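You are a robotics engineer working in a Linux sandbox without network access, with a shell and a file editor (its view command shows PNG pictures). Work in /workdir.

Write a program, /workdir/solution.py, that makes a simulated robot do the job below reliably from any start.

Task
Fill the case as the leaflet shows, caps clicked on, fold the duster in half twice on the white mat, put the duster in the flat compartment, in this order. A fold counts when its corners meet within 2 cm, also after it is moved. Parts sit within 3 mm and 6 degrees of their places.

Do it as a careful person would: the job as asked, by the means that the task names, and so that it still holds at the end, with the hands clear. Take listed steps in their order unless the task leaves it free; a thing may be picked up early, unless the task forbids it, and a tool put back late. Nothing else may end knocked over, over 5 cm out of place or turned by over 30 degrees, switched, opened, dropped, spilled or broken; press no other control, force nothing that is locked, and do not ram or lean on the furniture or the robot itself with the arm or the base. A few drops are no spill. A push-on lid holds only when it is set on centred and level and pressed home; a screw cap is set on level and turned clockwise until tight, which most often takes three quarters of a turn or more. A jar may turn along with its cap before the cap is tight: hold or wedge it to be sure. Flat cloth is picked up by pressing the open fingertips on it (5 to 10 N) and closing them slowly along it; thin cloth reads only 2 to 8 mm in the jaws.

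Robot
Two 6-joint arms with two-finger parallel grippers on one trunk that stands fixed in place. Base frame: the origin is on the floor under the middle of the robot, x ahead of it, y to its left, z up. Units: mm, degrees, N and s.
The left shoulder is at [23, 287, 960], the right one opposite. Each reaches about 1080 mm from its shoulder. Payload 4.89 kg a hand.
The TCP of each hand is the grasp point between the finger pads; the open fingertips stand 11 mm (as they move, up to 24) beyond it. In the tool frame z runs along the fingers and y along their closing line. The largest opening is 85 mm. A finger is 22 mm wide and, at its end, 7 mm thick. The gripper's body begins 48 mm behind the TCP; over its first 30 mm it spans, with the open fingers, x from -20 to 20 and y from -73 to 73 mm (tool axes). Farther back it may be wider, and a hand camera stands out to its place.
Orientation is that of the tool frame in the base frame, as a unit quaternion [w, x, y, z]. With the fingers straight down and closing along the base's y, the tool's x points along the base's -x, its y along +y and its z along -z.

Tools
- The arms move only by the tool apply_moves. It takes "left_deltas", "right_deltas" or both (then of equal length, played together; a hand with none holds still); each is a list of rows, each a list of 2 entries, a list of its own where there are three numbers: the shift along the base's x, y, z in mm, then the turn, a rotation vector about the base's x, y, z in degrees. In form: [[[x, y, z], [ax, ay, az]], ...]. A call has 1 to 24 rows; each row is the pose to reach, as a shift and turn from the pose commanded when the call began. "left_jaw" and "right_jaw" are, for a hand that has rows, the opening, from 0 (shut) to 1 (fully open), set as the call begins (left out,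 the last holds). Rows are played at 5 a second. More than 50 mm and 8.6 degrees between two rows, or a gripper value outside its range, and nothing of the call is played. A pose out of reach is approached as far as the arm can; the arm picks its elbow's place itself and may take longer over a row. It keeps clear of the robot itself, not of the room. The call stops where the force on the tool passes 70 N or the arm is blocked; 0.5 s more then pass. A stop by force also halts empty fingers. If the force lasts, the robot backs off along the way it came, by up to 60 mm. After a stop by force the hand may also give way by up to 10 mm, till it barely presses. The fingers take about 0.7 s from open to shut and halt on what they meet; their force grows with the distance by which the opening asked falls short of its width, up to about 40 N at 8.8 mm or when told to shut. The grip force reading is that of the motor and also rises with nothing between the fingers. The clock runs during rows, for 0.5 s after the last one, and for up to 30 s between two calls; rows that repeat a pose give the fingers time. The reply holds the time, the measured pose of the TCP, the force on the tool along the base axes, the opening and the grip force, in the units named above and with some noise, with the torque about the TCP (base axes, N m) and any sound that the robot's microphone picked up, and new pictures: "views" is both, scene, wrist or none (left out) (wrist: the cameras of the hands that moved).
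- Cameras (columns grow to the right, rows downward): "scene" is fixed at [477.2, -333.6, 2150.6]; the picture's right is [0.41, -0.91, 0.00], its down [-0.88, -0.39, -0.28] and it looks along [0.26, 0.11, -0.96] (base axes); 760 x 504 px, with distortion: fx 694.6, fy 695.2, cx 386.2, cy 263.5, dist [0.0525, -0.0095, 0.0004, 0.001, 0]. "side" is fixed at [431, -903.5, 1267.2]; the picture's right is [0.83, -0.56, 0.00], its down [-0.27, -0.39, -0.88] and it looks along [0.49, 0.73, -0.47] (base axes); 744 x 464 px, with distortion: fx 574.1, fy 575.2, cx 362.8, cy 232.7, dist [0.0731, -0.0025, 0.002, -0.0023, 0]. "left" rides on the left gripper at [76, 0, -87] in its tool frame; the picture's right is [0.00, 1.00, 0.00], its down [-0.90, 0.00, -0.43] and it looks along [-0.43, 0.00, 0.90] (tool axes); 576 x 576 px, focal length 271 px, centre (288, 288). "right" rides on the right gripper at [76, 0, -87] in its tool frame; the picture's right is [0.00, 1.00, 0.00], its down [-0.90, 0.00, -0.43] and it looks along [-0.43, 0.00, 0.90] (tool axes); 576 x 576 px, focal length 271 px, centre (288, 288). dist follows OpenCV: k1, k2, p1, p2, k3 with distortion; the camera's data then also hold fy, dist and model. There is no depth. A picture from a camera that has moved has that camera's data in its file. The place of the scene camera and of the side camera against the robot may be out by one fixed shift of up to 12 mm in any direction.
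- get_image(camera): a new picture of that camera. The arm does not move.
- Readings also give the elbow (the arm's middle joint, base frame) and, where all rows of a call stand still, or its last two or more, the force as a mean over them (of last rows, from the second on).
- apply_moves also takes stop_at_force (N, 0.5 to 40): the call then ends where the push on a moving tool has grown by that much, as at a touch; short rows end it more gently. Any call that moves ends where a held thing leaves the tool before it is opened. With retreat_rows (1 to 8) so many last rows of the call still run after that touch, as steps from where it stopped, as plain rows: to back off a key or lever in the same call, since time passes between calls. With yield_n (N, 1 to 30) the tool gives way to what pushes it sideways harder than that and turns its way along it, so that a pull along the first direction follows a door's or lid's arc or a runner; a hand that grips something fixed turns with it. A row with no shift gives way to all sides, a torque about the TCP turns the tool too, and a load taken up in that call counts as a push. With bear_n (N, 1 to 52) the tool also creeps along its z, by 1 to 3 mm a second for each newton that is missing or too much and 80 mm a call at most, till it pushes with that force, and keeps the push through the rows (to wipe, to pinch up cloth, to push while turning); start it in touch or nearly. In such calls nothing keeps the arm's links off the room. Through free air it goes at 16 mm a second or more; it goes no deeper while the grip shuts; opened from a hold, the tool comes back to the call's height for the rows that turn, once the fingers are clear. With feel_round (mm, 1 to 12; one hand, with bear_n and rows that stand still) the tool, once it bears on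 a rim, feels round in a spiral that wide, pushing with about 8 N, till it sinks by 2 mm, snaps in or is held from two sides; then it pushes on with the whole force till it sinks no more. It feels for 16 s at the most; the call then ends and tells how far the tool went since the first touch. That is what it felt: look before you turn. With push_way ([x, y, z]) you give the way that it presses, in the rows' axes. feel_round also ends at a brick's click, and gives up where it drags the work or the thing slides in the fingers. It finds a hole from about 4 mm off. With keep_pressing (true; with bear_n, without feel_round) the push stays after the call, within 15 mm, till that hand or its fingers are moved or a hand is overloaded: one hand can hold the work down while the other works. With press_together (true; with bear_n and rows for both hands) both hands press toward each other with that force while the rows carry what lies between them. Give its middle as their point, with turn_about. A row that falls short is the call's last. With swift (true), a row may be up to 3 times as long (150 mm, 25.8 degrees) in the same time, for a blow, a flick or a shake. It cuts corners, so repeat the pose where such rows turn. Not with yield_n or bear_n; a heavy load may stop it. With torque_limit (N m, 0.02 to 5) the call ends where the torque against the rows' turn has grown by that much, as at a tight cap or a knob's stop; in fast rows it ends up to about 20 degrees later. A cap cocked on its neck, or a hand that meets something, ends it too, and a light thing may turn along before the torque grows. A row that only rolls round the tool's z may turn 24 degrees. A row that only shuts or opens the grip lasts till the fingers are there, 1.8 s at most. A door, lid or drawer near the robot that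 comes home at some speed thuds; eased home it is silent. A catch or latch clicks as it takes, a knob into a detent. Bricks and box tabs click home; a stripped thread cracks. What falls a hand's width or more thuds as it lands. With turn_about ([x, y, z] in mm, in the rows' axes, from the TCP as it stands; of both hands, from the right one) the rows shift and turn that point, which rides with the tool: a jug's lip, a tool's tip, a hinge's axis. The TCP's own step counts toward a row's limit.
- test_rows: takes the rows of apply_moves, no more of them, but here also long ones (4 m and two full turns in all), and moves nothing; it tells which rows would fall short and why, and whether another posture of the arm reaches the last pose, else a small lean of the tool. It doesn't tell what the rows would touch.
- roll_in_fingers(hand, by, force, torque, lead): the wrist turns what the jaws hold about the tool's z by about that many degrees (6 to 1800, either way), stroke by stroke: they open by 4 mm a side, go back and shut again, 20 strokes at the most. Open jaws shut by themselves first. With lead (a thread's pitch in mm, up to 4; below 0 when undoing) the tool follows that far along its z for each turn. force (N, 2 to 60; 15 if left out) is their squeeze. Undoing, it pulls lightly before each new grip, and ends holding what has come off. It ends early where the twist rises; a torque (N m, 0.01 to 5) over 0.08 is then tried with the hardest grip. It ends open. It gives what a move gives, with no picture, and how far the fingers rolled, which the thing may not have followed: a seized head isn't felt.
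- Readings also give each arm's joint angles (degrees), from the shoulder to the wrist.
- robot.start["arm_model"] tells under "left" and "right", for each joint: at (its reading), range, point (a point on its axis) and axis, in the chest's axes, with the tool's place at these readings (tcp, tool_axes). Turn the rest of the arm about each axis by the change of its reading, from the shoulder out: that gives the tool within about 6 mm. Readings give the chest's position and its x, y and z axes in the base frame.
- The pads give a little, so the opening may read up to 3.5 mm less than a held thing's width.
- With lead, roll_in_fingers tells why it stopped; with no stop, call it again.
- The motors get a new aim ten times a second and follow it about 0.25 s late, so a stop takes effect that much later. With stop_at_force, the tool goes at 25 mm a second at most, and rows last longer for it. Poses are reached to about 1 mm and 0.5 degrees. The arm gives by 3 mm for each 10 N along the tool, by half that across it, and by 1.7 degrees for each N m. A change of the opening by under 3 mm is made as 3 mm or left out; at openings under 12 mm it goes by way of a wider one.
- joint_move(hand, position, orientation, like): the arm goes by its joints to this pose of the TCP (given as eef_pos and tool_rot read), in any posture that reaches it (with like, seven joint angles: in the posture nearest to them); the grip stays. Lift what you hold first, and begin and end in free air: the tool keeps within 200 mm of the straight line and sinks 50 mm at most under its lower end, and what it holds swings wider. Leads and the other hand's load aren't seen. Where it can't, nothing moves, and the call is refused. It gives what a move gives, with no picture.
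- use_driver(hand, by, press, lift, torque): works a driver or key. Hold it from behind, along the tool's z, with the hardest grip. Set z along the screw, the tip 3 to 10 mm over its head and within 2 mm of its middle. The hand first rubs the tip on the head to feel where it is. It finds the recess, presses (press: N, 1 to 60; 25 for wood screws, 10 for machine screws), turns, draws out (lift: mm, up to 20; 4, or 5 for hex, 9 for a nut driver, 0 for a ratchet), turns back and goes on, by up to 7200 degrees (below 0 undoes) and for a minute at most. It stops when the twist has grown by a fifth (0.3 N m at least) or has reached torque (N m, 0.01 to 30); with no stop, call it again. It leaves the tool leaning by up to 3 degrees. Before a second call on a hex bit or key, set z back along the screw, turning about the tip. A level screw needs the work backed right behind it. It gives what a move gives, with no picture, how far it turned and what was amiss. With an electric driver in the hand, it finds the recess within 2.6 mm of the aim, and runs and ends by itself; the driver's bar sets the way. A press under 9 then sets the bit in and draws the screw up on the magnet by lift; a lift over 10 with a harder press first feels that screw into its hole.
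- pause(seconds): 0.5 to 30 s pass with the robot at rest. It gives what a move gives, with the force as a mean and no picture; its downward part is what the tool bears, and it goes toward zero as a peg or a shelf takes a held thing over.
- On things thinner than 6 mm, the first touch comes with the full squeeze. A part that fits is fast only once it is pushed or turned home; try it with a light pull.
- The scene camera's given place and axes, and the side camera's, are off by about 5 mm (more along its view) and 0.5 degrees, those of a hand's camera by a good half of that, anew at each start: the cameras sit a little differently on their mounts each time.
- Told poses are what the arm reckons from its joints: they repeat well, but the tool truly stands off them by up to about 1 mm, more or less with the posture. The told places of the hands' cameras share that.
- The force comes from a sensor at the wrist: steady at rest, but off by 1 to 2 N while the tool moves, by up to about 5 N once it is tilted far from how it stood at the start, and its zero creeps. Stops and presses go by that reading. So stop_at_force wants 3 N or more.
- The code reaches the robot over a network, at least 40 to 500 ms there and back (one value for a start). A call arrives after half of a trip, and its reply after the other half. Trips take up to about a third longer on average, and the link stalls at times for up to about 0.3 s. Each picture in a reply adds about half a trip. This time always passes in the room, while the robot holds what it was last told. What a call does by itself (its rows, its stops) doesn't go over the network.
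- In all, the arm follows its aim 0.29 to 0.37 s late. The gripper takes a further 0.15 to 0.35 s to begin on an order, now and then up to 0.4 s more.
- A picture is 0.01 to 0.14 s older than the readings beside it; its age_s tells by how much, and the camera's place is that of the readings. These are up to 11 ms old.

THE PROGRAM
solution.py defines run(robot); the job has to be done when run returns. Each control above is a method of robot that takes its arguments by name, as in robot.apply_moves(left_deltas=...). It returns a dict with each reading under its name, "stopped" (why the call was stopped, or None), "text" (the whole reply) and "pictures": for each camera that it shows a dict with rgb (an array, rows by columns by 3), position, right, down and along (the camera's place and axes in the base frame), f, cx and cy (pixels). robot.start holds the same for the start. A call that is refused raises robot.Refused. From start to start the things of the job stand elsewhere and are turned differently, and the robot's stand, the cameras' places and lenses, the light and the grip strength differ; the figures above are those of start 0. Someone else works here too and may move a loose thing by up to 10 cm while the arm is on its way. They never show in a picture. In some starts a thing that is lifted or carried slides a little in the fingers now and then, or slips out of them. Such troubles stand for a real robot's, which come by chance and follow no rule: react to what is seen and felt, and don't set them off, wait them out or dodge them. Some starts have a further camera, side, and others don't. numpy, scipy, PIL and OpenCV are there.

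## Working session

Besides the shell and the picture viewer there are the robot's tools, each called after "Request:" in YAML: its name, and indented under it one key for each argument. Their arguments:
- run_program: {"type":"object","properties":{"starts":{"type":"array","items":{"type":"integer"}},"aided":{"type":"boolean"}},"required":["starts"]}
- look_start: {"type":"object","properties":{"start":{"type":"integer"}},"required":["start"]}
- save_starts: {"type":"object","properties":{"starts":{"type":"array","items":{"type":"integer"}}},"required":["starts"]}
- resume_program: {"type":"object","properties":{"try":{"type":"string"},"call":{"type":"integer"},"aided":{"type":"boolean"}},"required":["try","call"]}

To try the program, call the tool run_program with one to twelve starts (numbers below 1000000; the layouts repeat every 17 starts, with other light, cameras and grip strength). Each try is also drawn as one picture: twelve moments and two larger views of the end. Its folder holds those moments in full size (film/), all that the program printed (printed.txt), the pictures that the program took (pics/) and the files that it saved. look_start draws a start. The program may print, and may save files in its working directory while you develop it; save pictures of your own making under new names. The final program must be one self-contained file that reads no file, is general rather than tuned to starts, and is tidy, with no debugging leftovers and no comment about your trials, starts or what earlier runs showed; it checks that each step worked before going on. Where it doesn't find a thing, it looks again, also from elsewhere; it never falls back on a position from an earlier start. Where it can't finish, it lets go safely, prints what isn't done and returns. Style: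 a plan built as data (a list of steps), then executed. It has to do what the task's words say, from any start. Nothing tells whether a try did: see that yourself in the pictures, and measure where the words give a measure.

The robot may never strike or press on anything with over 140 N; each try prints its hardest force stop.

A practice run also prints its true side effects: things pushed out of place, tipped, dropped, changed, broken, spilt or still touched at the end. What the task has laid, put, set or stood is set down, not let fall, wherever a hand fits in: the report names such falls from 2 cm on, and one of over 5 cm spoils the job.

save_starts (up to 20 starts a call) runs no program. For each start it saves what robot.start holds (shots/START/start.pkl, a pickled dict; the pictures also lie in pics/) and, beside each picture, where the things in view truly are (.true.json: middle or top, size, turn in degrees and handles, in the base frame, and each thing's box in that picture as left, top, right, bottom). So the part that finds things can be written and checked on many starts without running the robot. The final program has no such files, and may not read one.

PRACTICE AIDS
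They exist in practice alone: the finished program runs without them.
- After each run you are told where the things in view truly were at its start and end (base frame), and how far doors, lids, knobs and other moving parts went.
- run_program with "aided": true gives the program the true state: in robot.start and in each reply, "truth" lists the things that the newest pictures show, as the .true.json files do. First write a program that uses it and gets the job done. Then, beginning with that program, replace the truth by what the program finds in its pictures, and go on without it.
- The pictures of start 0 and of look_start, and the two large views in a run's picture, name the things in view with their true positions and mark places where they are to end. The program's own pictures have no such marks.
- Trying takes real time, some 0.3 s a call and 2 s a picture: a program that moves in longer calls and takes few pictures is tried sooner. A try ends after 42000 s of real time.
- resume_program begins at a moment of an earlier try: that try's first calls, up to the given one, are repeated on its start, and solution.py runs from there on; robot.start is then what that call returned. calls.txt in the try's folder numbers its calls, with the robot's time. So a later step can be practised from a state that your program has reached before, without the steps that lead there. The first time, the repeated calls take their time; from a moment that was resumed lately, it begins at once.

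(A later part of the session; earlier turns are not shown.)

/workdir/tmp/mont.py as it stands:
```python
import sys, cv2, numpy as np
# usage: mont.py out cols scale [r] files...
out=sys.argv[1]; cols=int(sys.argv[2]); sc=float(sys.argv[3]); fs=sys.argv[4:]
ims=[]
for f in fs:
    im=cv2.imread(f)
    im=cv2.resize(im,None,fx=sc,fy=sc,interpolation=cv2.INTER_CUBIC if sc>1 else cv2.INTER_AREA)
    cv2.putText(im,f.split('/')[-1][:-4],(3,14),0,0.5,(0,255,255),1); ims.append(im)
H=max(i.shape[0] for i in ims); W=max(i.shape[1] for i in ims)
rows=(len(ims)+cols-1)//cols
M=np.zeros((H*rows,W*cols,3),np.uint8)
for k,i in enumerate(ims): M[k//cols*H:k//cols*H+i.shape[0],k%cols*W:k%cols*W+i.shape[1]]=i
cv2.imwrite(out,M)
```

```bash
cd /workdir && cat src/f_outline.py; cat exp/dev.py exp/x_cloth.py exp/x_full.py
```

```text
# ---------------------------------------------------------------- the duster's outline

SIDE = 270.0  # side of the duster
EAR = 70.0  # a corner that is turned over by less than this falls open when the duster is lifted


def purple_mask(rgb, seen, least):
    """Where a picture is more purple than `least`, after white balance."""
    rgb = cv2.GaussianBlur(rgb.astype(np.float32), (0, 0), 0.8)
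    grey = rgb.min(-1)
    white = np.median(rgb[seen & (grey >= np.percentile(grey[seen], 90))], axis=0)
    r, g, b = np.moveaxis(rgb * (200 / np.maximum(white, 1)), -1, 0)
    mask = ((r + b) / 2 - g > least * (g + 25)) & (r > 0.97 * g) & (b > (1 + least / 2) * g) & (r < 1.25 * b)
    return cv2.morphologyEx((mask & seen).astype(np.uint8), cv2.MORPH_CLOSE, np.ones((3, 3)))


def fit_line(points):
    """A point on the line through the points, and its direction from the first to the last."""
    middle = points.mean(0)
    along = np.linalg.svd(points - middle, full_matrices=False)[2][0]
    return middle, along * np.sign(along @ (points[-1] - points[0]))


def meet(first, second):
    return first[0] + first[1] * cross2(second[0] - first[0], second[1]) / (cross2(first[1], second[1]) + 1e-9)


class Outline:
    """The duster's silhouette on the table, counter-clockwise in steps of 1 mm."""

    def __init__(self, plan):
        self.plan = plan
        contours, _ = cv2.findContours(purple_mask(plan.rgb, plan.seen, 0.16), cv2.RETR_EXTERNAL, cv2.CHAIN_APPROX_NONE)
        largest = max(contours, key=cv2.contourArea, default=None)
        if largest is None or cv2.contourArea(largest) * plan.scale ** 2 < 2500:
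            raise Trouble("the duster is not in view")
        hidden = cv2.dilate((~plan.seen).astype(np.uint8), np.ones((7, 7)))
        self.whole = not hidden[largest[:, 0, 1], largest[:, 0, 0]].any()
        points = plan.place(largest[:, 0])
        if cross2(points, np.roll(points, -1, 0)).sum() < 0:
            points = points[::-1]
        points = np.mean([np.roll(points, k, 0) for k in (-2, -1, 0, 1, 2)], axis=0)
        loop = np.vstack([points, points[:1]])
        run = np.concatenate([[0], np.cumsum(np.linalg.norm(np.diff(loop, axis=0), axis=1))])
        self.points = np.column_stack([np.interp(np.arange(0, run[-1]), run, loop[:, k]) for k in (0, 1)])
        moments = cv2.moments(self.points.astype(np.float32))
        self.cover = moments["m00"] / SIDE ** 2
        self.middle = vec(moments["m10"], moments["m01"]) / moments["m00"]

    def point(self, index):
        return self.points[index % len(self.points)]

    def depth(self, place):
        """How far inside the outline a place lies."""
        return cv2.pointPolygonTest(self.points.astype(np.float32), tuple(map(float, place)), True)

    def nearest(self, place):
        return int(np.linalg.norm(self.points - place, axis=1).argmin())

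    def box(self):
        """The corners of the smallest enclosing oblong that is nearly square, counter-clockwise."""
        frames = [np.array([heading(angle), heading(angle + 90)]) for angle in np.arange(0, 90, 0.5)]
        frame = min(frames, key=lambda frame: np.sum(np.ptp(self.points @ frame.T, axis=0) ** 4))
        local = self.points @ frame.T
        return [np.where(far, local.max(0), local.min(0)) @ frame for far in ((0, 0), (1, 0), (1, 1), (0, 1))]

    def ear(self):
        """The corner of the enclosing square that is missing most, and the place on the fold that cuts it off."""
        corner = min(self.box(), key=self.depth)
        return corner, self.point(self.nearest(corner) + np.arange(-12, 13)).mean(0)

    def corners(self):
        """The corners of the four-sided shape that fits the outline, counter-clockwise from the near right."""
        box = cv2.boxPoints(cv2.minAreaRect(self.points.astype(np.float32))).astype(float)
        box = np.array(sorted(box, key=lambda corner: bearing(corner - self.middle)))
        sides = []
        for first, last in zip(box, np.roll(box, -1, 0)):
            side = first, unit(last - first)
            between = np.abs((self.points - (first + last) / 2) @ side[1]) < 0.42 * norm(last - first)
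            for band in (18, 9, 5):
                near = between & (np.abs(cross2(self.points - side[0], side[1])) < band)
                side = fit_line(self.points[near]) if near.sum() > 30 else side
            sides.append(side)
        return np.array([meet(sides[i - 1], sides[i]) for i in range(4)])

    def flat(self, tolerance):
        """Whether the duster lies spread out, but for an ear at its far corner."""
        return self.misfit(SIDE - 4, SIDE - 4, EAR) < tolerance

    def misfit(self, length, width, ear=0.0):
        """By how many millimetres the outline misses an oblong of this size, at its worst."""
        corners = self.corners()
        sides = np.linalg.norm(corners - np.roll(corners, 1, 0), axis=1)
        sizes = min(np.abs(sides - np.roll([length, width] * 2, k)).max() for k in (0, 1))
        gaps = [abs(self.depth(corner)) for corner in sorted(corners, key=lambda corner: -corner[0])]
        ear = min(ear, gaps[0])
        gaps[0] -= ear
        lacking = (length * width - ear ** 2 - self.cover * SIDE ** 2) / (length + width)
        return max(sizes, *gaps, lacking, 99 * (not self.whole))


def silhouette(view):
    """The duster in a picture, with the thin line that it makes where it is seen edge-on."""
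    mask, grey = purple_mask(view.rgb, view.free > 0, 0.08), view.rgb.min(-1)
    thin = cv2.morphologyEx(grey, cv2.MORPH_BLACKHAT, np.ones((7, 7))) > 0.12 * grey + 8
    return mask | (thin & cv2.dilate(cv2.erode(mask, np.ones((3, 3))), np.ones((61, 61))) & view.free)


class Dangle:
    """The lowest end of the hanging duster, carved out of space by pictures from several sides."""

    def __init__(self, views, top):
        points = top + np.mgrid[-130:131:2.5, -130:131:2.5, -410:-90:2.5].reshape(3, -1).T
        masks = [cv2.dilate(silhouette(view), np.ones((7, 7))) for view in views]
        for view, mask in zip(views, masks):
            column, row = np.clip(view.project(points).round().astype(int), 0, len(mask) - 1).T
            points = points[mask[row, column] > 0]
        self.hold = None
        if len(points) < 200:
            return
        end = points[points[:, 2] < np.sort(points[:, 2])[3] + 4].mean(0)
        shell = points[np.abs(np.linalg.norm(points - end, axis=1) - 28) < 6]
        if not len(shell):
            return
        self.hold, self.offset = end + unit(shell.mean(0) - end) * 19, end - top
        sights = np.array([bearing(self.hold - view.position) for view in views])
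        widths = []
        for view, mask, sight in zip(views, masks, sights):
            line = self.hold + np.arange(-40, 41)[:, None] * at(heading(sight + 90), 0)
            inside = view.sample(view.project(line), mask) > 0
            widths.append(inside[40:].cumprod().sum() + inside[39::-1].cumprod().sum() - 8)
        bearings = np.arange(-90, 90, 5)
        shares = np.abs(np.sin(np.radians(bearings[:, None] - sights)))
        sizes = np.clip(shares @ widths / (shares ** 2).sum(1), 25, 60)
        self.bearing = bearings[((shares * sizes[:, None] - widths) ** 2).sum(1).argmin()]  # of the end's face


# ================================================================ dev hooks (not part of the final program)
import time, pickle, os, traceback, sys
np.set_printoptions(suppress=True)
T0=time.time(); DEV={'n':0,'truth':None,'img':0}
def P(*a):
    with open('log.txt','a') as f: print(*a,file=f)
def thing(name):
    r=[t for t in (DEV['truth'] or []) if t['name']==name]
    return r[0] if r else None
def true_corners():
    d=thing('duster'); return None if d is None else np.array(d['own_corners'])
_init=Rig.__init__
def _rinit(s,robot):
    if 'arm_model' not in robot.start:
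        st=pickle.load(open('/workdir/shots/1/start.pkl','rb')); robot.start['arm_model']=st['arm_model']
    DEV['truth']=robot.start.get('truth'); _init(s,robot)
Rig.__init__=_rinit
_call=Rig.call
def _c(s,control,**a):
    r=_call(s,control,**a); DEV['n']+=1
    if r.get('truth'): DEV['truth']=r['truth']
    fr=[f.name for f in traceback.extract_stack()[:-1] if f.name not in('move','go','shift','stay','travel','view','run','<module>','follow','_c','wrapped','_run_module_as_main','_run_code','snap')][-2:]
    hs=[h for h in HANDS if h+'_deltas' in a or a.get('hand')==h]
    ex=[l for l in r['text'].split('\n') if not l.startswith(('left_','right_','chest','t:','left joints','right joints')) and l.strip() and control!='get_image']
    d=thing('duster') if DEV.get('cloth') else None
    P('#%d t=%.0f r=%.0f'%(DEV['n'],s.reading['t'],time.time()-T0),'/'.join(fr),control if control!='apply_moves' else '',*['%s%s F%s g%.1f/%.0f'%(h[0],s.position(h),s.force(h).round(0).astype(int),s.gap(h),s.reading[h+'_gripper_force']) for h in hs],
      '' if d is None else ('%s '%str(np.array(d['own_corners']).astype(int).tolist()).replace(' ','') if DEV['cloth']>1 or control=='get_image' else '')+'%.2f z%d'%(d['lies_open'],d['top_z']),' | '.join(ex).replace('stopped in row','STOP').replace('; the commanded pose','#').split('#')[0].replace('the force on the tool changed by as much as was asked','force')[:500])
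    return r
Rig.call=_c
NAMES={'red eyepiece':'red eyepiece','yellow eyepiece':'yellow eyepiece','blue eyepiece':'blue eyepiece','brass extender tube':'tube','lens fluid bottle':'bottle','orange dust blower':'blower','white eye cap':'white cap','green tube cap':'green cap','teal bottle cap':'teal cap'}
def tr(name): return [(t['centre'],t['tilt']) for t in (DEV['truth'] or []) if NAMES.get(t['name'])==name]
def spy(owner,name,after=None):
    f=owner[name] if isinstance(owner,dict) else getattr(owner,name)
    def wrapped(*a,**k):
        if after is None: P('=====',name,[x for x in a[1:] if isinstance(x,(str,int,float))])
        r=f(*a,**k)
        if after: P('  >>',name,after(r,*a))
        return r
    if isinstance(owner,dict): owner[name]=wrapped
    else: setattr(owner,name,wrapped)
spy(Bench,'seat'); spy(Bench,'cap'); spy(Bench,'survey'); spy(Bench,'put_back'); spy(Bench,'press')
spy(Bench,'plan_hold',lambda r,*a:np.round(r))
spy(Bench,'lower',lambda r,*a:round(r,1))
spy(Bench,'shows',lambda r,s,n,*a:(r,tr(n)))
spy(Bench,'follow_case',lambda r,s:(s.case.middle.round(1),round(s.case.yaw,2)))
spy(Bench,'notice',lambda r,s,v:(len(r),len(s.loose),sum(s.left.values()),'WRONG' if DEV['truth'] and any(tr(n) and min(norm(np.array(c[:2])-p) for c,_ in tr(n))>10 for n,p in s.loose) else '',' '.join('%s%s'%(n[:3]+n[-3:],p.round().astype(int).tolist()) for n,p in s.loose)))
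spy(globals(),'fit_part',lambda r,v,n,f:(n,r.round(1),(r-f[:2]).round(1),min([(np.array(c[:2])-r).round(1).tolist() for c,_ in tr(n)],key=norm,default=None)))
spy(globals(),'fit_mount',lambda r,s,*a:(r[0].round(2),r[1].round(1),round(r[2],2),[len(d) for _,d in s]))
if 1:
    _oi=Outline.__init__
    def _o(s,plan,*a,**k):
        name='o%03d'%DEV['n']; C=true_corners()
        im=np.clip(plan.rgb[:,:,::-1]*(215/np.percentile(plan.rgb,97)),0,255).astype(np.uint8).copy()
        pickle.dump(dict(rgb=plan.rgb.astype(np.uint8),seen=plan.seen,origin=plan.origin,scale=plan.scale,true=C),open(name+'.pkl','wb'))
        try: _oi(s,plan,*a,**k)
        except Trouble: cv2.imwrite(name+'.png',im); raise
        cv2.polylines(im,[plan.cell(s.points).round().astype(np.int32)],True,(0,255,0),1)
        if C is not None:
            for i,c in enumerate(C): cv2.circle(im,tuple(plan.cell(c).round().astype(int).tolist()),4,(0,0,255),-1 if c[2]<747 else 1)
        im=np.ascontiguousarray(im.transpose(1,0,2)[::-1,::-1]); H,W=im.shape[:2]
        cv2.putText(im,'cover %.2f %s'%(s.cover,'' if s.whole else 'cut'),(200,90),0,0.9,(0,255,255),2)
        cv2.imwrite(name+'.png',im[60:-60,20:-80]); P('OUTLINE',name,'cover %.3f'%s.cover,'whole',s.whole,'ear %.0f'%norm(np.subtract(*s.ear())),*quad(s))
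    Outline.__init__=_o
    for _n in ('spread','lay_triangle','unroll','stroke','halve','quarter','stow','lay_halves'): spy(Duster,_n)
    spy(Duster,'take_end',lambda r,s:'lean %d L%.1f/%.0f'%(r,s.rig.gap(LEFT),s.rig.reading['left_gripper_force']))
    spy(Duster,'take_fold',lambda r,s,d:'%s D%d L%.1f/%.0f'%(r,d,s.rig.gap(LEFT),s.rig.reading['left_gripper_force']))
    spy(Duster,'follow_case',lambda r,s,*a:(r.middle.round(1),round(r.yaw,1)))
    _lm=Duster.locate_mat
    def _m(s): DEV['cloth']=2; P('===== locate_mat'); return _lm(s)
    Duster.locate_mat=_m
    _pr=print
    def print(*a,**k):
        if 'file' in k: return _pr(*a,**k)
        P('NOTE',*a); _pr(*a)
    spy(Duster,'pinch',lambda r,s,g,*a:(r,' '.join('%s%.1f/%.0f(rise %.1f lean %.0f)'%(h[0].upper(),s.rig.gap(h),s.rig.reading[h+'_gripper_force'],g[h].rise,np.degrees(np.arccos(min(1,-g[h].upright.apply(UP)[2])))) for h in g)))
    _di=Dangle.__init__
    def _d(s,views,top):
        name='o%03d'%DEV['n']; C=true_corners(); pickle.dump(dict(views=[v.__dict__ for v in views],top=top,true=C),open('d%03d.pkl'%DEV['n'],'wb'))
        ims=[v.rgb[:,:,::-1].copy() for v in views]
        try:
            _di(s,views,top)
            if s.hold is None: return P('DANGLE none')
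            for v,im in zip(views,ims):
                cv2.circle(im,tuple(v.project(s.hold).round().astype(int).tolist()),2,(0,255,0),-1)
                cv2.line(im,*[tuple(v.project(s.hold+at(heading(s.bearing)*k,0)).round().astype(int).tolist()) for k in (-22,22)],(0,255,255),1)
            s.end=s.offset+top
            P('DANGLE',name,'len %.0f'%norm(s.offset),'end',s.offset.round(),'bearing',s.bearing,'' if C is None else 'true %d %s'%(np.linalg.norm(C-s.end,axis=1).argmin(),(C[np.linalg.norm(C-s.end,axis=1).argmin()]-s.end).round()))
        finally:
            cuts=[]
            for v,im in zip(views,ims):
                for c in ([] if C is None else C): cv2.circle(im,tuple(v.project(c).round().astype(int).tolist()),3,(0,0,255),1)
                x=int(np.clip(v.project(top-UP*300)[0],97,479)); cuts.append(im[:520,x-97:x+97][::-1,::-1])
            cv2.imwrite(name+'.png',np.hstack(cuts))
    Dangle.__init__=_d
    spy(Duster,'catch',lambda r,s,h,d,t:(r,'tent' if t else '','%s%.1f/%.0f'%(h[0].upper(),s.rig.gap(h),s.rig.reading[h+'_gripper_force']),None if true_corners() is None else min((s.rig.rotation(h).inv().apply(c-s.rig.position(h)).round().tolist() for c in true_corners()),key=norm)))
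    spy(Duster,'pluck',lambda r,s,o:(r,'L%.1f/%.0f'%(s.rig.gap(LEFT),s.rig.reading['left_gripper_force'])))
    def snap(s,tag):
        ims=[]
        for c in (LEFT,RIGHT,'scene','side'):
            try: v=s.rig.view(c)
            except Exception: continue
            im=v.rgb[:,:,::-1].copy()
            if c=='scene':
                x,y=v.project((s.tips(LEFT)+s.tips(RIGHT))/2-UP*80).astype(int); x=np.clip(x,200,560); y=np.clip(y,200,304); im=im[y-200:y+200,x-200:x+200]
            if c in HANDS: im=np.ascontiguousarray(np.rot90(im,-SIDES[c]))
            ims.append(cv2.resize(im,(560,560)))
        for k,im in enumerate(ims): cv2.imwrite('o%03d%s%d.png'%(DEV['n'],tag,k),im)
        C=true_corners()
        if C is not None: P('NOTE',tag,'span %.0f'%norm(s.tips(LEFT)-s.tips(RIGHT)),(C-(s.tips(LEFT)+s.tips(RIGHT))/2).round().astype(int).tolist())
    _lt=Duster.lay_triangle
    def _t(s):
        C=true_corners()
        if C is not None and DEV.get('cloth'):
            s.rig.call('get_image',camera='scene'); C=true_corners()
            P('NOTE level span %.0f'%norm(s.tips(LEFT)-s.tips(RIGHT)),(C-(s.tips(LEFT)+s.tips(RIGHT))/2).round().astype(int).tolist())
        return _lt(s)
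    Duster.lay_triangle=_t
    spy(Outline,'misfit',lambda r,*a:round(r,1))
    def quad(s):
        if s.cover<0.2: return []
        Q=s.corners(); C=true_corners(); out=['\n  QUAD sides',[round(norm(Q[i]-Q[i-1])) for i in (1,2,3,0)],'gaps',[round(np.linalg.norm(s.points-q,axis=1).min()) for q in Q]]
        if C is not None:
            D=sorted(round(norm(a-b)) for a,b in itertools.combinations(C,2))
            out+=['TRUE d',D if D[0]<45 else '',str([(C[i]-at(Q[np.linalg.norm(Q-C[i,:2],axis=1).argmin()],742)).round().astype(int).tolist() for i in range(4)]).replace(' ','')]
        return out
def cloth_setup(robot):
    rig=Rig(robot); DEV['cloth']=1; b=Bench(rig)
    c=thing('eyepiece case'); m=thing('white mat')
    if c is None or m is None:
        rig.call('get_image',camera='scene'); c=thing('eyepiece case'); m=thing('white mat')
    b.case=Case(c['centre'][:2],c['yaw']+90)
    b.tops={n:BED+KINDS[n].height+3 for n in HOLES}
    d=Duster(rig,b); d.mat=np.array(m['top'][:2])
    return rig,b,d

RETRIES=1
def _tops(s):
    s.tops={n:BED+KINDS[n].height+3 for n in HOLES}
Bench.pretend=_tops
PLAN=PLAN[:1]+[Step('pretend','bench','pretend')]+PLAN[13:]

RETRIES=1
```

```bash
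cd /workdir && cat tmp/lg.sh tmp/sum.py; for s in 3 8 10; do echo "== $s"; grep -E "DANGLE|>> catch|OUTLINE|NOTE|misfit|STOP.*N|>> pluck|>> pinch|take_" runs/056_start$s/log.txt | cut -c1-150 | tail -n +1 | head -70; done
```

```text
#!/bin/bash
# compact log: tmp/lg.sh RUN [from-pattern]
sed -n "/${2:-.}/,\$p" /workdir/runs/$1*/log.txt | sed 's/ F\[[^]]*\]//g; s/set_down/sd/; s/lay_halves/lh/; s/ r\[ *\(299\|300\)[^]]*\] g8[45].[0-9]\/0//' | grep -v 'get_image' | cut -c1-${W:-190}
import sys,re,glob,os,subprocess
fs=[]
for r in sys.argv[1:]:
  for d in sorted(glob.glob('/workdir/runs/%s*'%r)):
    print('==',d.split('/')[-1]); out=''; big=False
    for l in open(d+'/log.txt'):
        l=l.rstrip()
        if l.startswith('OUTLINE'):
            w=l.split(); big=float(w[3])>0.85 or folded if 'folded' in dir() else float(w[3])>0.85; out+=' [%s %.2f]'%(w[1],float(w[3]))
        elif 'QUAD' in l and big: out+=re.sub(r', ',',',l.replace('  QUAD sides','').replace('TRUE d ',''))
        elif l.startswith('====='):
            n=l.split()[1]
            if n in('spread','lay_triangle','halve','quarter','stow'): out+='\n'+n; folded=n in('halve','quarter','stow')
            elif n!='drape': out+=' '+n
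        elif '>> scoop' in l:
            m=re.search(r"\((\w+), '(\w)\w+', ([\d.]+)",l); out+=' %s%s%s'%(m[2].upper(),m[3],'' if m[1]=='True' else '!')
        elif l.startswith('DANGLE') or '>> catch' in l or '>> pluck' in l: out+=('\n  ' if l[0]=='D' else '\n' if 'pluck' in l else ' ')+re.sub(r' +',' ',l.replace('DANGLE','').replace('>>','').replace('.0','').replace('. ',' ').replace('.]',']'))
        elif '>> take_' in l: out+=' '+l.split('>> ')[1]
        elif '>> pinch' in l: out+=' '+re.sub(r"[(']True, '|'\)|rise |lean ",'',l.split('pinch')[1]).strip()
        elif '>> misfit' in l and big: out+=' mis'+l.split()[-1]
        elif 'TROUB' in l or l.startswith('NOTE'): out+='\n'+l
        elif l.startswith('#') and ('STOP' in l and not re.search(r'hand\): force$',l) or 'would' in l or 'short' in l or 'leant' in l or 'reach' in l): out+=' <<%s %s>>'%(l.split()[0],re.split(r' z\d+ | g[\d./]+ (?=[a-zA-Z]{3})',l)[-1][:70])
    print(out); folded=False
    fs+=sorted(glob.glob(d+'/o*.png'))[-int(os.environ.get('N',99)):]
if os.environ.get('N')!='0': subprocess.run(['python3','/workdir/tmp/mont.py','/workdir/tmp/m.png',os.environ.get('C','7'),os.environ.get('S','0.4')]+fs)
== 3
OUTLINE o169 cover 0.239 whole True ear 101 
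  >> misfit 190.2
  >> pluck (True, 'L1.6/38')
DANGLE o184 len 293 end [  37.   -2. -291.] bearing 60 true 1 [ 0. -2. -1.]
  >> catch (True, '', 'R1.6/38', [15.0, -1.0, -2.0])
DANGLE o198 len 318 end [ -17.   39. -315.] bearing -70 true 3 [ 14.  16. -31.]
  >> catch (True, 'tent', 'L1.6/39', [42.0, -1.0, -11.0])
DANGLE o212 len 330 end [ -11.  -76. -321.] bearing -20 true 1 [ 1. -1. -1.]
  >> catch (True, 'tent', 'R1.6/39', [16.0, -1.0, 1.0])
NOTE level span 305 [[6, 18, -171], [16, -180, 1], [-80, 4, -168], [-46, 195, -14]]
OUTLINE o224 cover 0.562 whole True ear 173 
#228 t=439 r=2164 stroke/bear  l[401.3 105.5 767.5] F[ 0 -1  1] g0.0/30 [[280,95,743],[472,-92,754],[333,110,744],[478,281,741]] 0.57 z775 stops so fa
OUTLINE o231 cover 0.564 whole True ear 172 
  >> misfit 82.6
NOTE Could not spread the duster: it does not lie flat.
OUTLINE o233 cover 0.564 whole True ear 172 
  >> misfit 90.8
  >> pinch (True, 'L1.6/39(rise -0.2 lean 0)')
  >> pluck (True, 'L1.6/39')
DANGLE o250 len 278 end [ -20.  -59. -271.] bearing -45 true 0 [ 2. -1. -1.]
  >> catch (True, '', 'R1.6/39', [17.0, -0.0, 4.0])
DANGLE o264 len 317 end [ -20.   15. -316.] bearing -85 true 2 [-30.  43.   6.]
  >> catch (True, '', 'L1.6/39', [-4.0, 4.0, -37.0])
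DANGLE o278 len 319 end [   8.   10. -318.] bearing -50 true 0 [ 2. -1. -1.]
  >> catch (True, '', 'R1.6/39', [21.0, -0.0, 6.0])
DANGLE o292 len 274 end [  -7.   42. -271.] bearing 75 true 1 [ -1. -73.  40.]
  >> catch (True, 'tent', 'L1.9/39', [-26.0, -58.0, 16.0])
DANGLE o306 len 274 end [ -11.  -64. -266.] bearing -50 true 0 [ 2. -1. -2.]
  >> catch (True, 'tent', 'R1.6/14', [20.0, -1.0, 7.0])
DANGLE o320 len 357 end [ -17.   14. -356.] bearing -45 true 2 [-5.  0. -3.]
  >> catch (True, '', 'L1.6/38', [19.0, 0.0, -1.0])
NOTE level span 334 [[26, -192, 1], [-8, -7, -174], [-46, 188, 0], [-9, 28, -153]]
OUTLINE o332 cover 0.378 whole True ear 193 
  >> misfit 130.8
NOTE Could not spread the duster: it does not lie flat.
NOTE Not done: spread the duster; fold the duster in half; fold it in half again; put it in the compartment
== 8
OUTLINE o193 cover 0.180 whole True ear 110
  >> misfit 205.6
  >> pluck (True, 'L1.5/43')
DANGLE o208 len 277 end [  30.   -3. -276.] bearing -60 true 1 [10. -0. -2.]
  >> catch (True, '', 'R2.0/43', [20.0, 0.0, 5.0])
DANGLE o222 len 274 end [ -37.   44. -268.] bearing 85 true 2 [-13. -72.  42.]
  >> catch (True, 'tent', 'L2.5/15', [19.0, -19.0, 53.0])
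DANGLE o236 len 276 end [  -0.  -38. -273.] bearing -80 true 1 [-11.  -5.  -4.]
  >> catch (True, 'tent', 'R1.5/43', [-9.0, 1.0, -5.0])
DANGLE o250 len 281 end [ -31.   20. -278.] bearing 55 true 3 [-19.  -3.  -1.]
  >> catch (True, 'tent', 'L1.5/42', [3.0, -0.0, -18.0])
DANGLE o264 len 340 end [  -6.   35. -338.] bearing 75 true 1 [-1.  1. -2.]
  >> catch (True, '', 'R1.5/42', [19.0, 0.0, 0.0])
DANGLE o279 len 355 end [   4.   52. -351.] bearing 0 true 3 [-4.  1. -2.]
  >> catch (True, 'tent', 'L1.5/43', [16.0, -1.0, -2.0])
NOTE level span 330 [[-29, 1, -175], [24, -190, -1], [11, 8, -175], [-48, 186, 0]]
OUTLINE o292 cover 0.537 whole True ear 187 
OUTLINE o299 cover 0.793 whole True ear 121 
OUTLINE o306 cover 0.914 whole True ear 62 
  >> misfit 10.1
  >> pinch (True, 'L2.0/42(rise -0.1 lean 0) R1.5/43(rise 0.6 lean 12)')
OUTLINE o330 cover 0.488 whole True ear 17 
  >> misfit 9.9
#331 t=659 r=3520 take_end/follow_case  l[818.4 -10.3 922.9] F[ 0  0 -1] g85.2/0 r[ 300.1 -679.5 1079.6] F[-1  0  0] g84.8/0 [[812,331,743],[775,70,75
#332 t=659 r=3521 take_end/follow_case get_image [[812,331,743],[775,70,752],[746,78,746],[809,327,743]] 0.49 z769 
#333 t=662 r=3527 quarter/take_end  l[713.8  72.7 812.9] F[ 2 -1  2] g44.5/0 [[812,331,743],[775,70,752],[746,78,746],[809,327,743]] 0.49 z769 
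#334 t=663 r=3535 quarter/take_end  l[713.   73.2 782.7] F[1 0 2] g44.5/0 [[812,331,743],[775,70,752],[746,78,746],[809,327,743]] 0.49 z769 
#335 t=666 r=3551 quarter/take_end  l[716.1  92.9 795.8] F[ 2 -1  1] g44.5/0 [[811,330,743],[762,70,773],[744,74,755],[809,327,743]] 0.49 z782 
#336 t=667 r=3563 quarter/take_end  l[715.1  87.6 792.7] F[1 0 2] g30.5/0 [[812,330,743],[762,71,774],[745,75,753],[809,327,743]] 0.49 z782 
#337 t=668 r=3575 quarter/take_end  l[714.5  82.1 788.3] F[1 0 2] g16.5/0 [[812,330,743],[762,71,774],[745,74,753],[809,327,743]] 0.49 z783 
#338 t=669 r=3587 quarter/take_end  l[714.3  78.2 783.3] F[1 0 2] g4.8/0 [[811,330,743],[763,70,771],[744,75,752],[809,327,743]] 0.49 z779 
#339 t=670 r=3601 quarter/take_end  l[713.5  76.  782.2] F[1 0 1] g0.0/35 [[812,331,743],[770,71,764],[746,74,754],[809,327,743]] 0.49 z773 STOP 4 (le
  >> take_end lean 0 L0.0/35
OUTLINE o343 cover 0.489 whole True ear 17 
  >> misfit 8.2
#344 t=678 r=3638 take_end/follow_case  l[818.5 -11.7 923.2] F[0 0 0] g85.2/0 r[ 299.9 -679.9 1079.8] F[ 0  0 -1] g84.8/0 [[811,331,743],[772,68,759],
#345 t=678 r=3639 take_end/follow_case get_image [[811,331,743],[772,68,759],[746,74,754],[809,327,743]] 0.49 z769 
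#346 t=681 r=3645 quarter/take_end  l[712.5  71.8 812.5] F[ 2 -1  2] g44.5/0 [[811,331,743],[772,68,759],[746,74,754],[809,327,743]] 0.49 z769 
#347 t=683 r=3649 quarter/take_end  l[711.3  71.2 783.6] F[2 0 2] g44.5/0 [[811,331,743],[772,68,759],[746,74,754],[809,327,743]] 0.49 z769 
#348 t=685 r=3665 quarter/take_end  l[715.4  93.7 795.8] F[ 2 -1  1] g44.5/0 [[811,330,743],[766,68,766],[743,72,763],[809,327,743]] 0.49 z778 
#349 t=686 r=3677 quarter/take_end  l[714.1  87.2 792.4] F[1 0 1] g30.5/0 [[811,330,743],[766,68,766],[742,72,764],[809,327,743]] 0.48 z780 
#350 t=687 r=3688 quarter/take_end  l[713.2  82.4 787.6] F[1 0 2] g16.5/0 [[811,330,743],[766,68,766],[742,73,764],[809,327,743]] 0.48 z779 
#351 t=689 r=3704 quarter/take_end  l[713.   77.9 784. ] F[1 0 2] g4.8/0 [[811,331,743],[765,65,766],[743,78,754],[809,327,743]] 0.49 z778 
#352 t=690 r=3725 quarter/take_end  l[713.   77.4 784.8] F[1 3 7] g2.5/43 [[811,331,743],[764,65,769],[744,82,753],[809,327,743]] 0.48 z780 
  >> take_end lean 0 L2.5/43
OUTLINE o359 cover 0.251 whole True ear 16 
  >> misfit 4.5
#362 t=708 r=3835 take_fold/set_down  l[726.5 214.5 804.3] F[0 0 0] g44.5/0 [[811,331,744],[806,344,747],[795,339,763],[809,327,743]] 0.26 z763 
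#363 t=710 r=3843 take_fold/set_down  l[724.8 214.4 771.6] F[0 0 0] g44.5/0 [[811,331,744],[806,344,747],[795,339,763],[809,327,743]] 0.26 z763 
#365 t=712 r=3867 take_fold/bear  l[726.6 216.  765.7] F[-2 -8 12] g37.2/5 [[811,331,744],[806,341,747],[795,336,763],[809,327,743]] 0.26 z763 
#366 t=714 r=3883 take_fold/bear  l[727.2 221.4 766.5] F[ 0 -7 12] g28.8/3 [[811,331,744],[806,341,747],[795,336,763],[809,327,743]] 0.26 z763 
#367 t=715 r=3912 take_fold/bear  l[726.8 226.8 766.9] F[ 0 -6 11] g20.5/3 [[811,331,744],[807,343,747],[798,337,763],[809,327,743]] 0.25 z763 
#368 t=718 r=3979 take_fold/bear  l[727.5 230.1 767.5] F[ 0 -1  2] g12.5/0 [[811,332,744],[807,345,747],[797,340,763],[809,327,743]] 0.25 z763 STOP 2 
#369 t=719 r=4006 take_fold/bear  l[728.1 231.7 767.3] F[-2 -3  7] g5.5/5 [[811,333,744],[807,347,746],[797,342,763],[809,327,743]] 0.24 z763 
#370 t=721 r=4056 take_fold/bear  l[728.9 233.2 767.3] F[-2 -6 10] g5.5/4 [[811,334,743],[807,348,746],[796,344,763],[809,327,743]] 0.24 z763 
#371 t=723 r=4099 take_fold/carry  l[728.5 232.1 774.2] F[0 0 0] g2.8/43 [[811,334,743],[807,348,746],[797,344,763],[809,327,743]] 0.24 z764 
  >> take_fold True D23 L2.8/43
OUTLINE o376 cover 0.250 whole True ear 10 
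  >> misfit 2.8
NOTE Done.
== 10
OUTLINE o197 cover 0.189 whole True ear 46
  >> misfit 202.9
  >> pluck (True, 'L1.5/40')
DANGLE o209 len 291 end [  36.  -15. -288.] bearing -40 true 1 [ 1. -2. -1.]
  >> catch (True, '', 'R1.5/40', [20.0, 0.0, 9.0])
DANGLE o223 len 349 end [ -25.   40. -346.] bearing -60 true 3 [-2.  3. -4.]
  >> catch (True, 'tent', 'L1.5/40', [27.0, -3.0, 22.0])
NOTE level span 326 [[44, 1, -189], [30, -186, 0], [-25, -8, -171], [-24, 186, -6]]
OUTLINE o235 cover 0.545 whole True ear 190 
OUTLINE o242 cover 0.790 whole True ear 121 
OUTLINE o249 cover 0.893 whole True ear 60 
  >> misfit 21.6
NOTE Could not spread the duster: it does not lie flat.
OUTLINE o251 cover 0.892 whole True ear 59 
  >> misfit 21.8
  >> pinch (True, 'L1.5/36(rise 0.3 lean 0)')
  >> pluck (True, 'L1.5/36')
DANGLE o268 len 173 end [  27.  -29. -168.] bearing 40 true 0 [9. 2. 3.]
  >> catch (True, '', 'R1.5/40', [6.0, -0.0, 1.0])
DANGLE o282 len 366 end [ -25.   58. -361.] bearing 25 true 2 [-3.  2. -2.]
  >> catch (True, 'tent', 'L1.5/40', [19.0, 0.0, 3.0])
NOTE level span 343 [[17, -191, 0], [-40, 4, -174], [-43, 193, 0], [2, 3, -177]]
OUTLINE o294 cover 0.507 whole True ear 188 
OUTLINE o301 cover 0.602 whole True ear 132 
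#305 t=618 r=2953 stroke/bear  l[759.7 206.  767.5] F[0 1 2] g0.0/29 [[706,11,755],[749,181,768],[750,366,747],[613,216,743]] 0.52 z771 stops so far: 
OUTLINE o308 cover 0.508 whole True ear 102 
  >> misfit 68.3
NOTE Could not spread the duster: it does not lie flat.
NOTE Not done: spread the duster; fold the duster in half; fold it in half again; put it in the compartment
```

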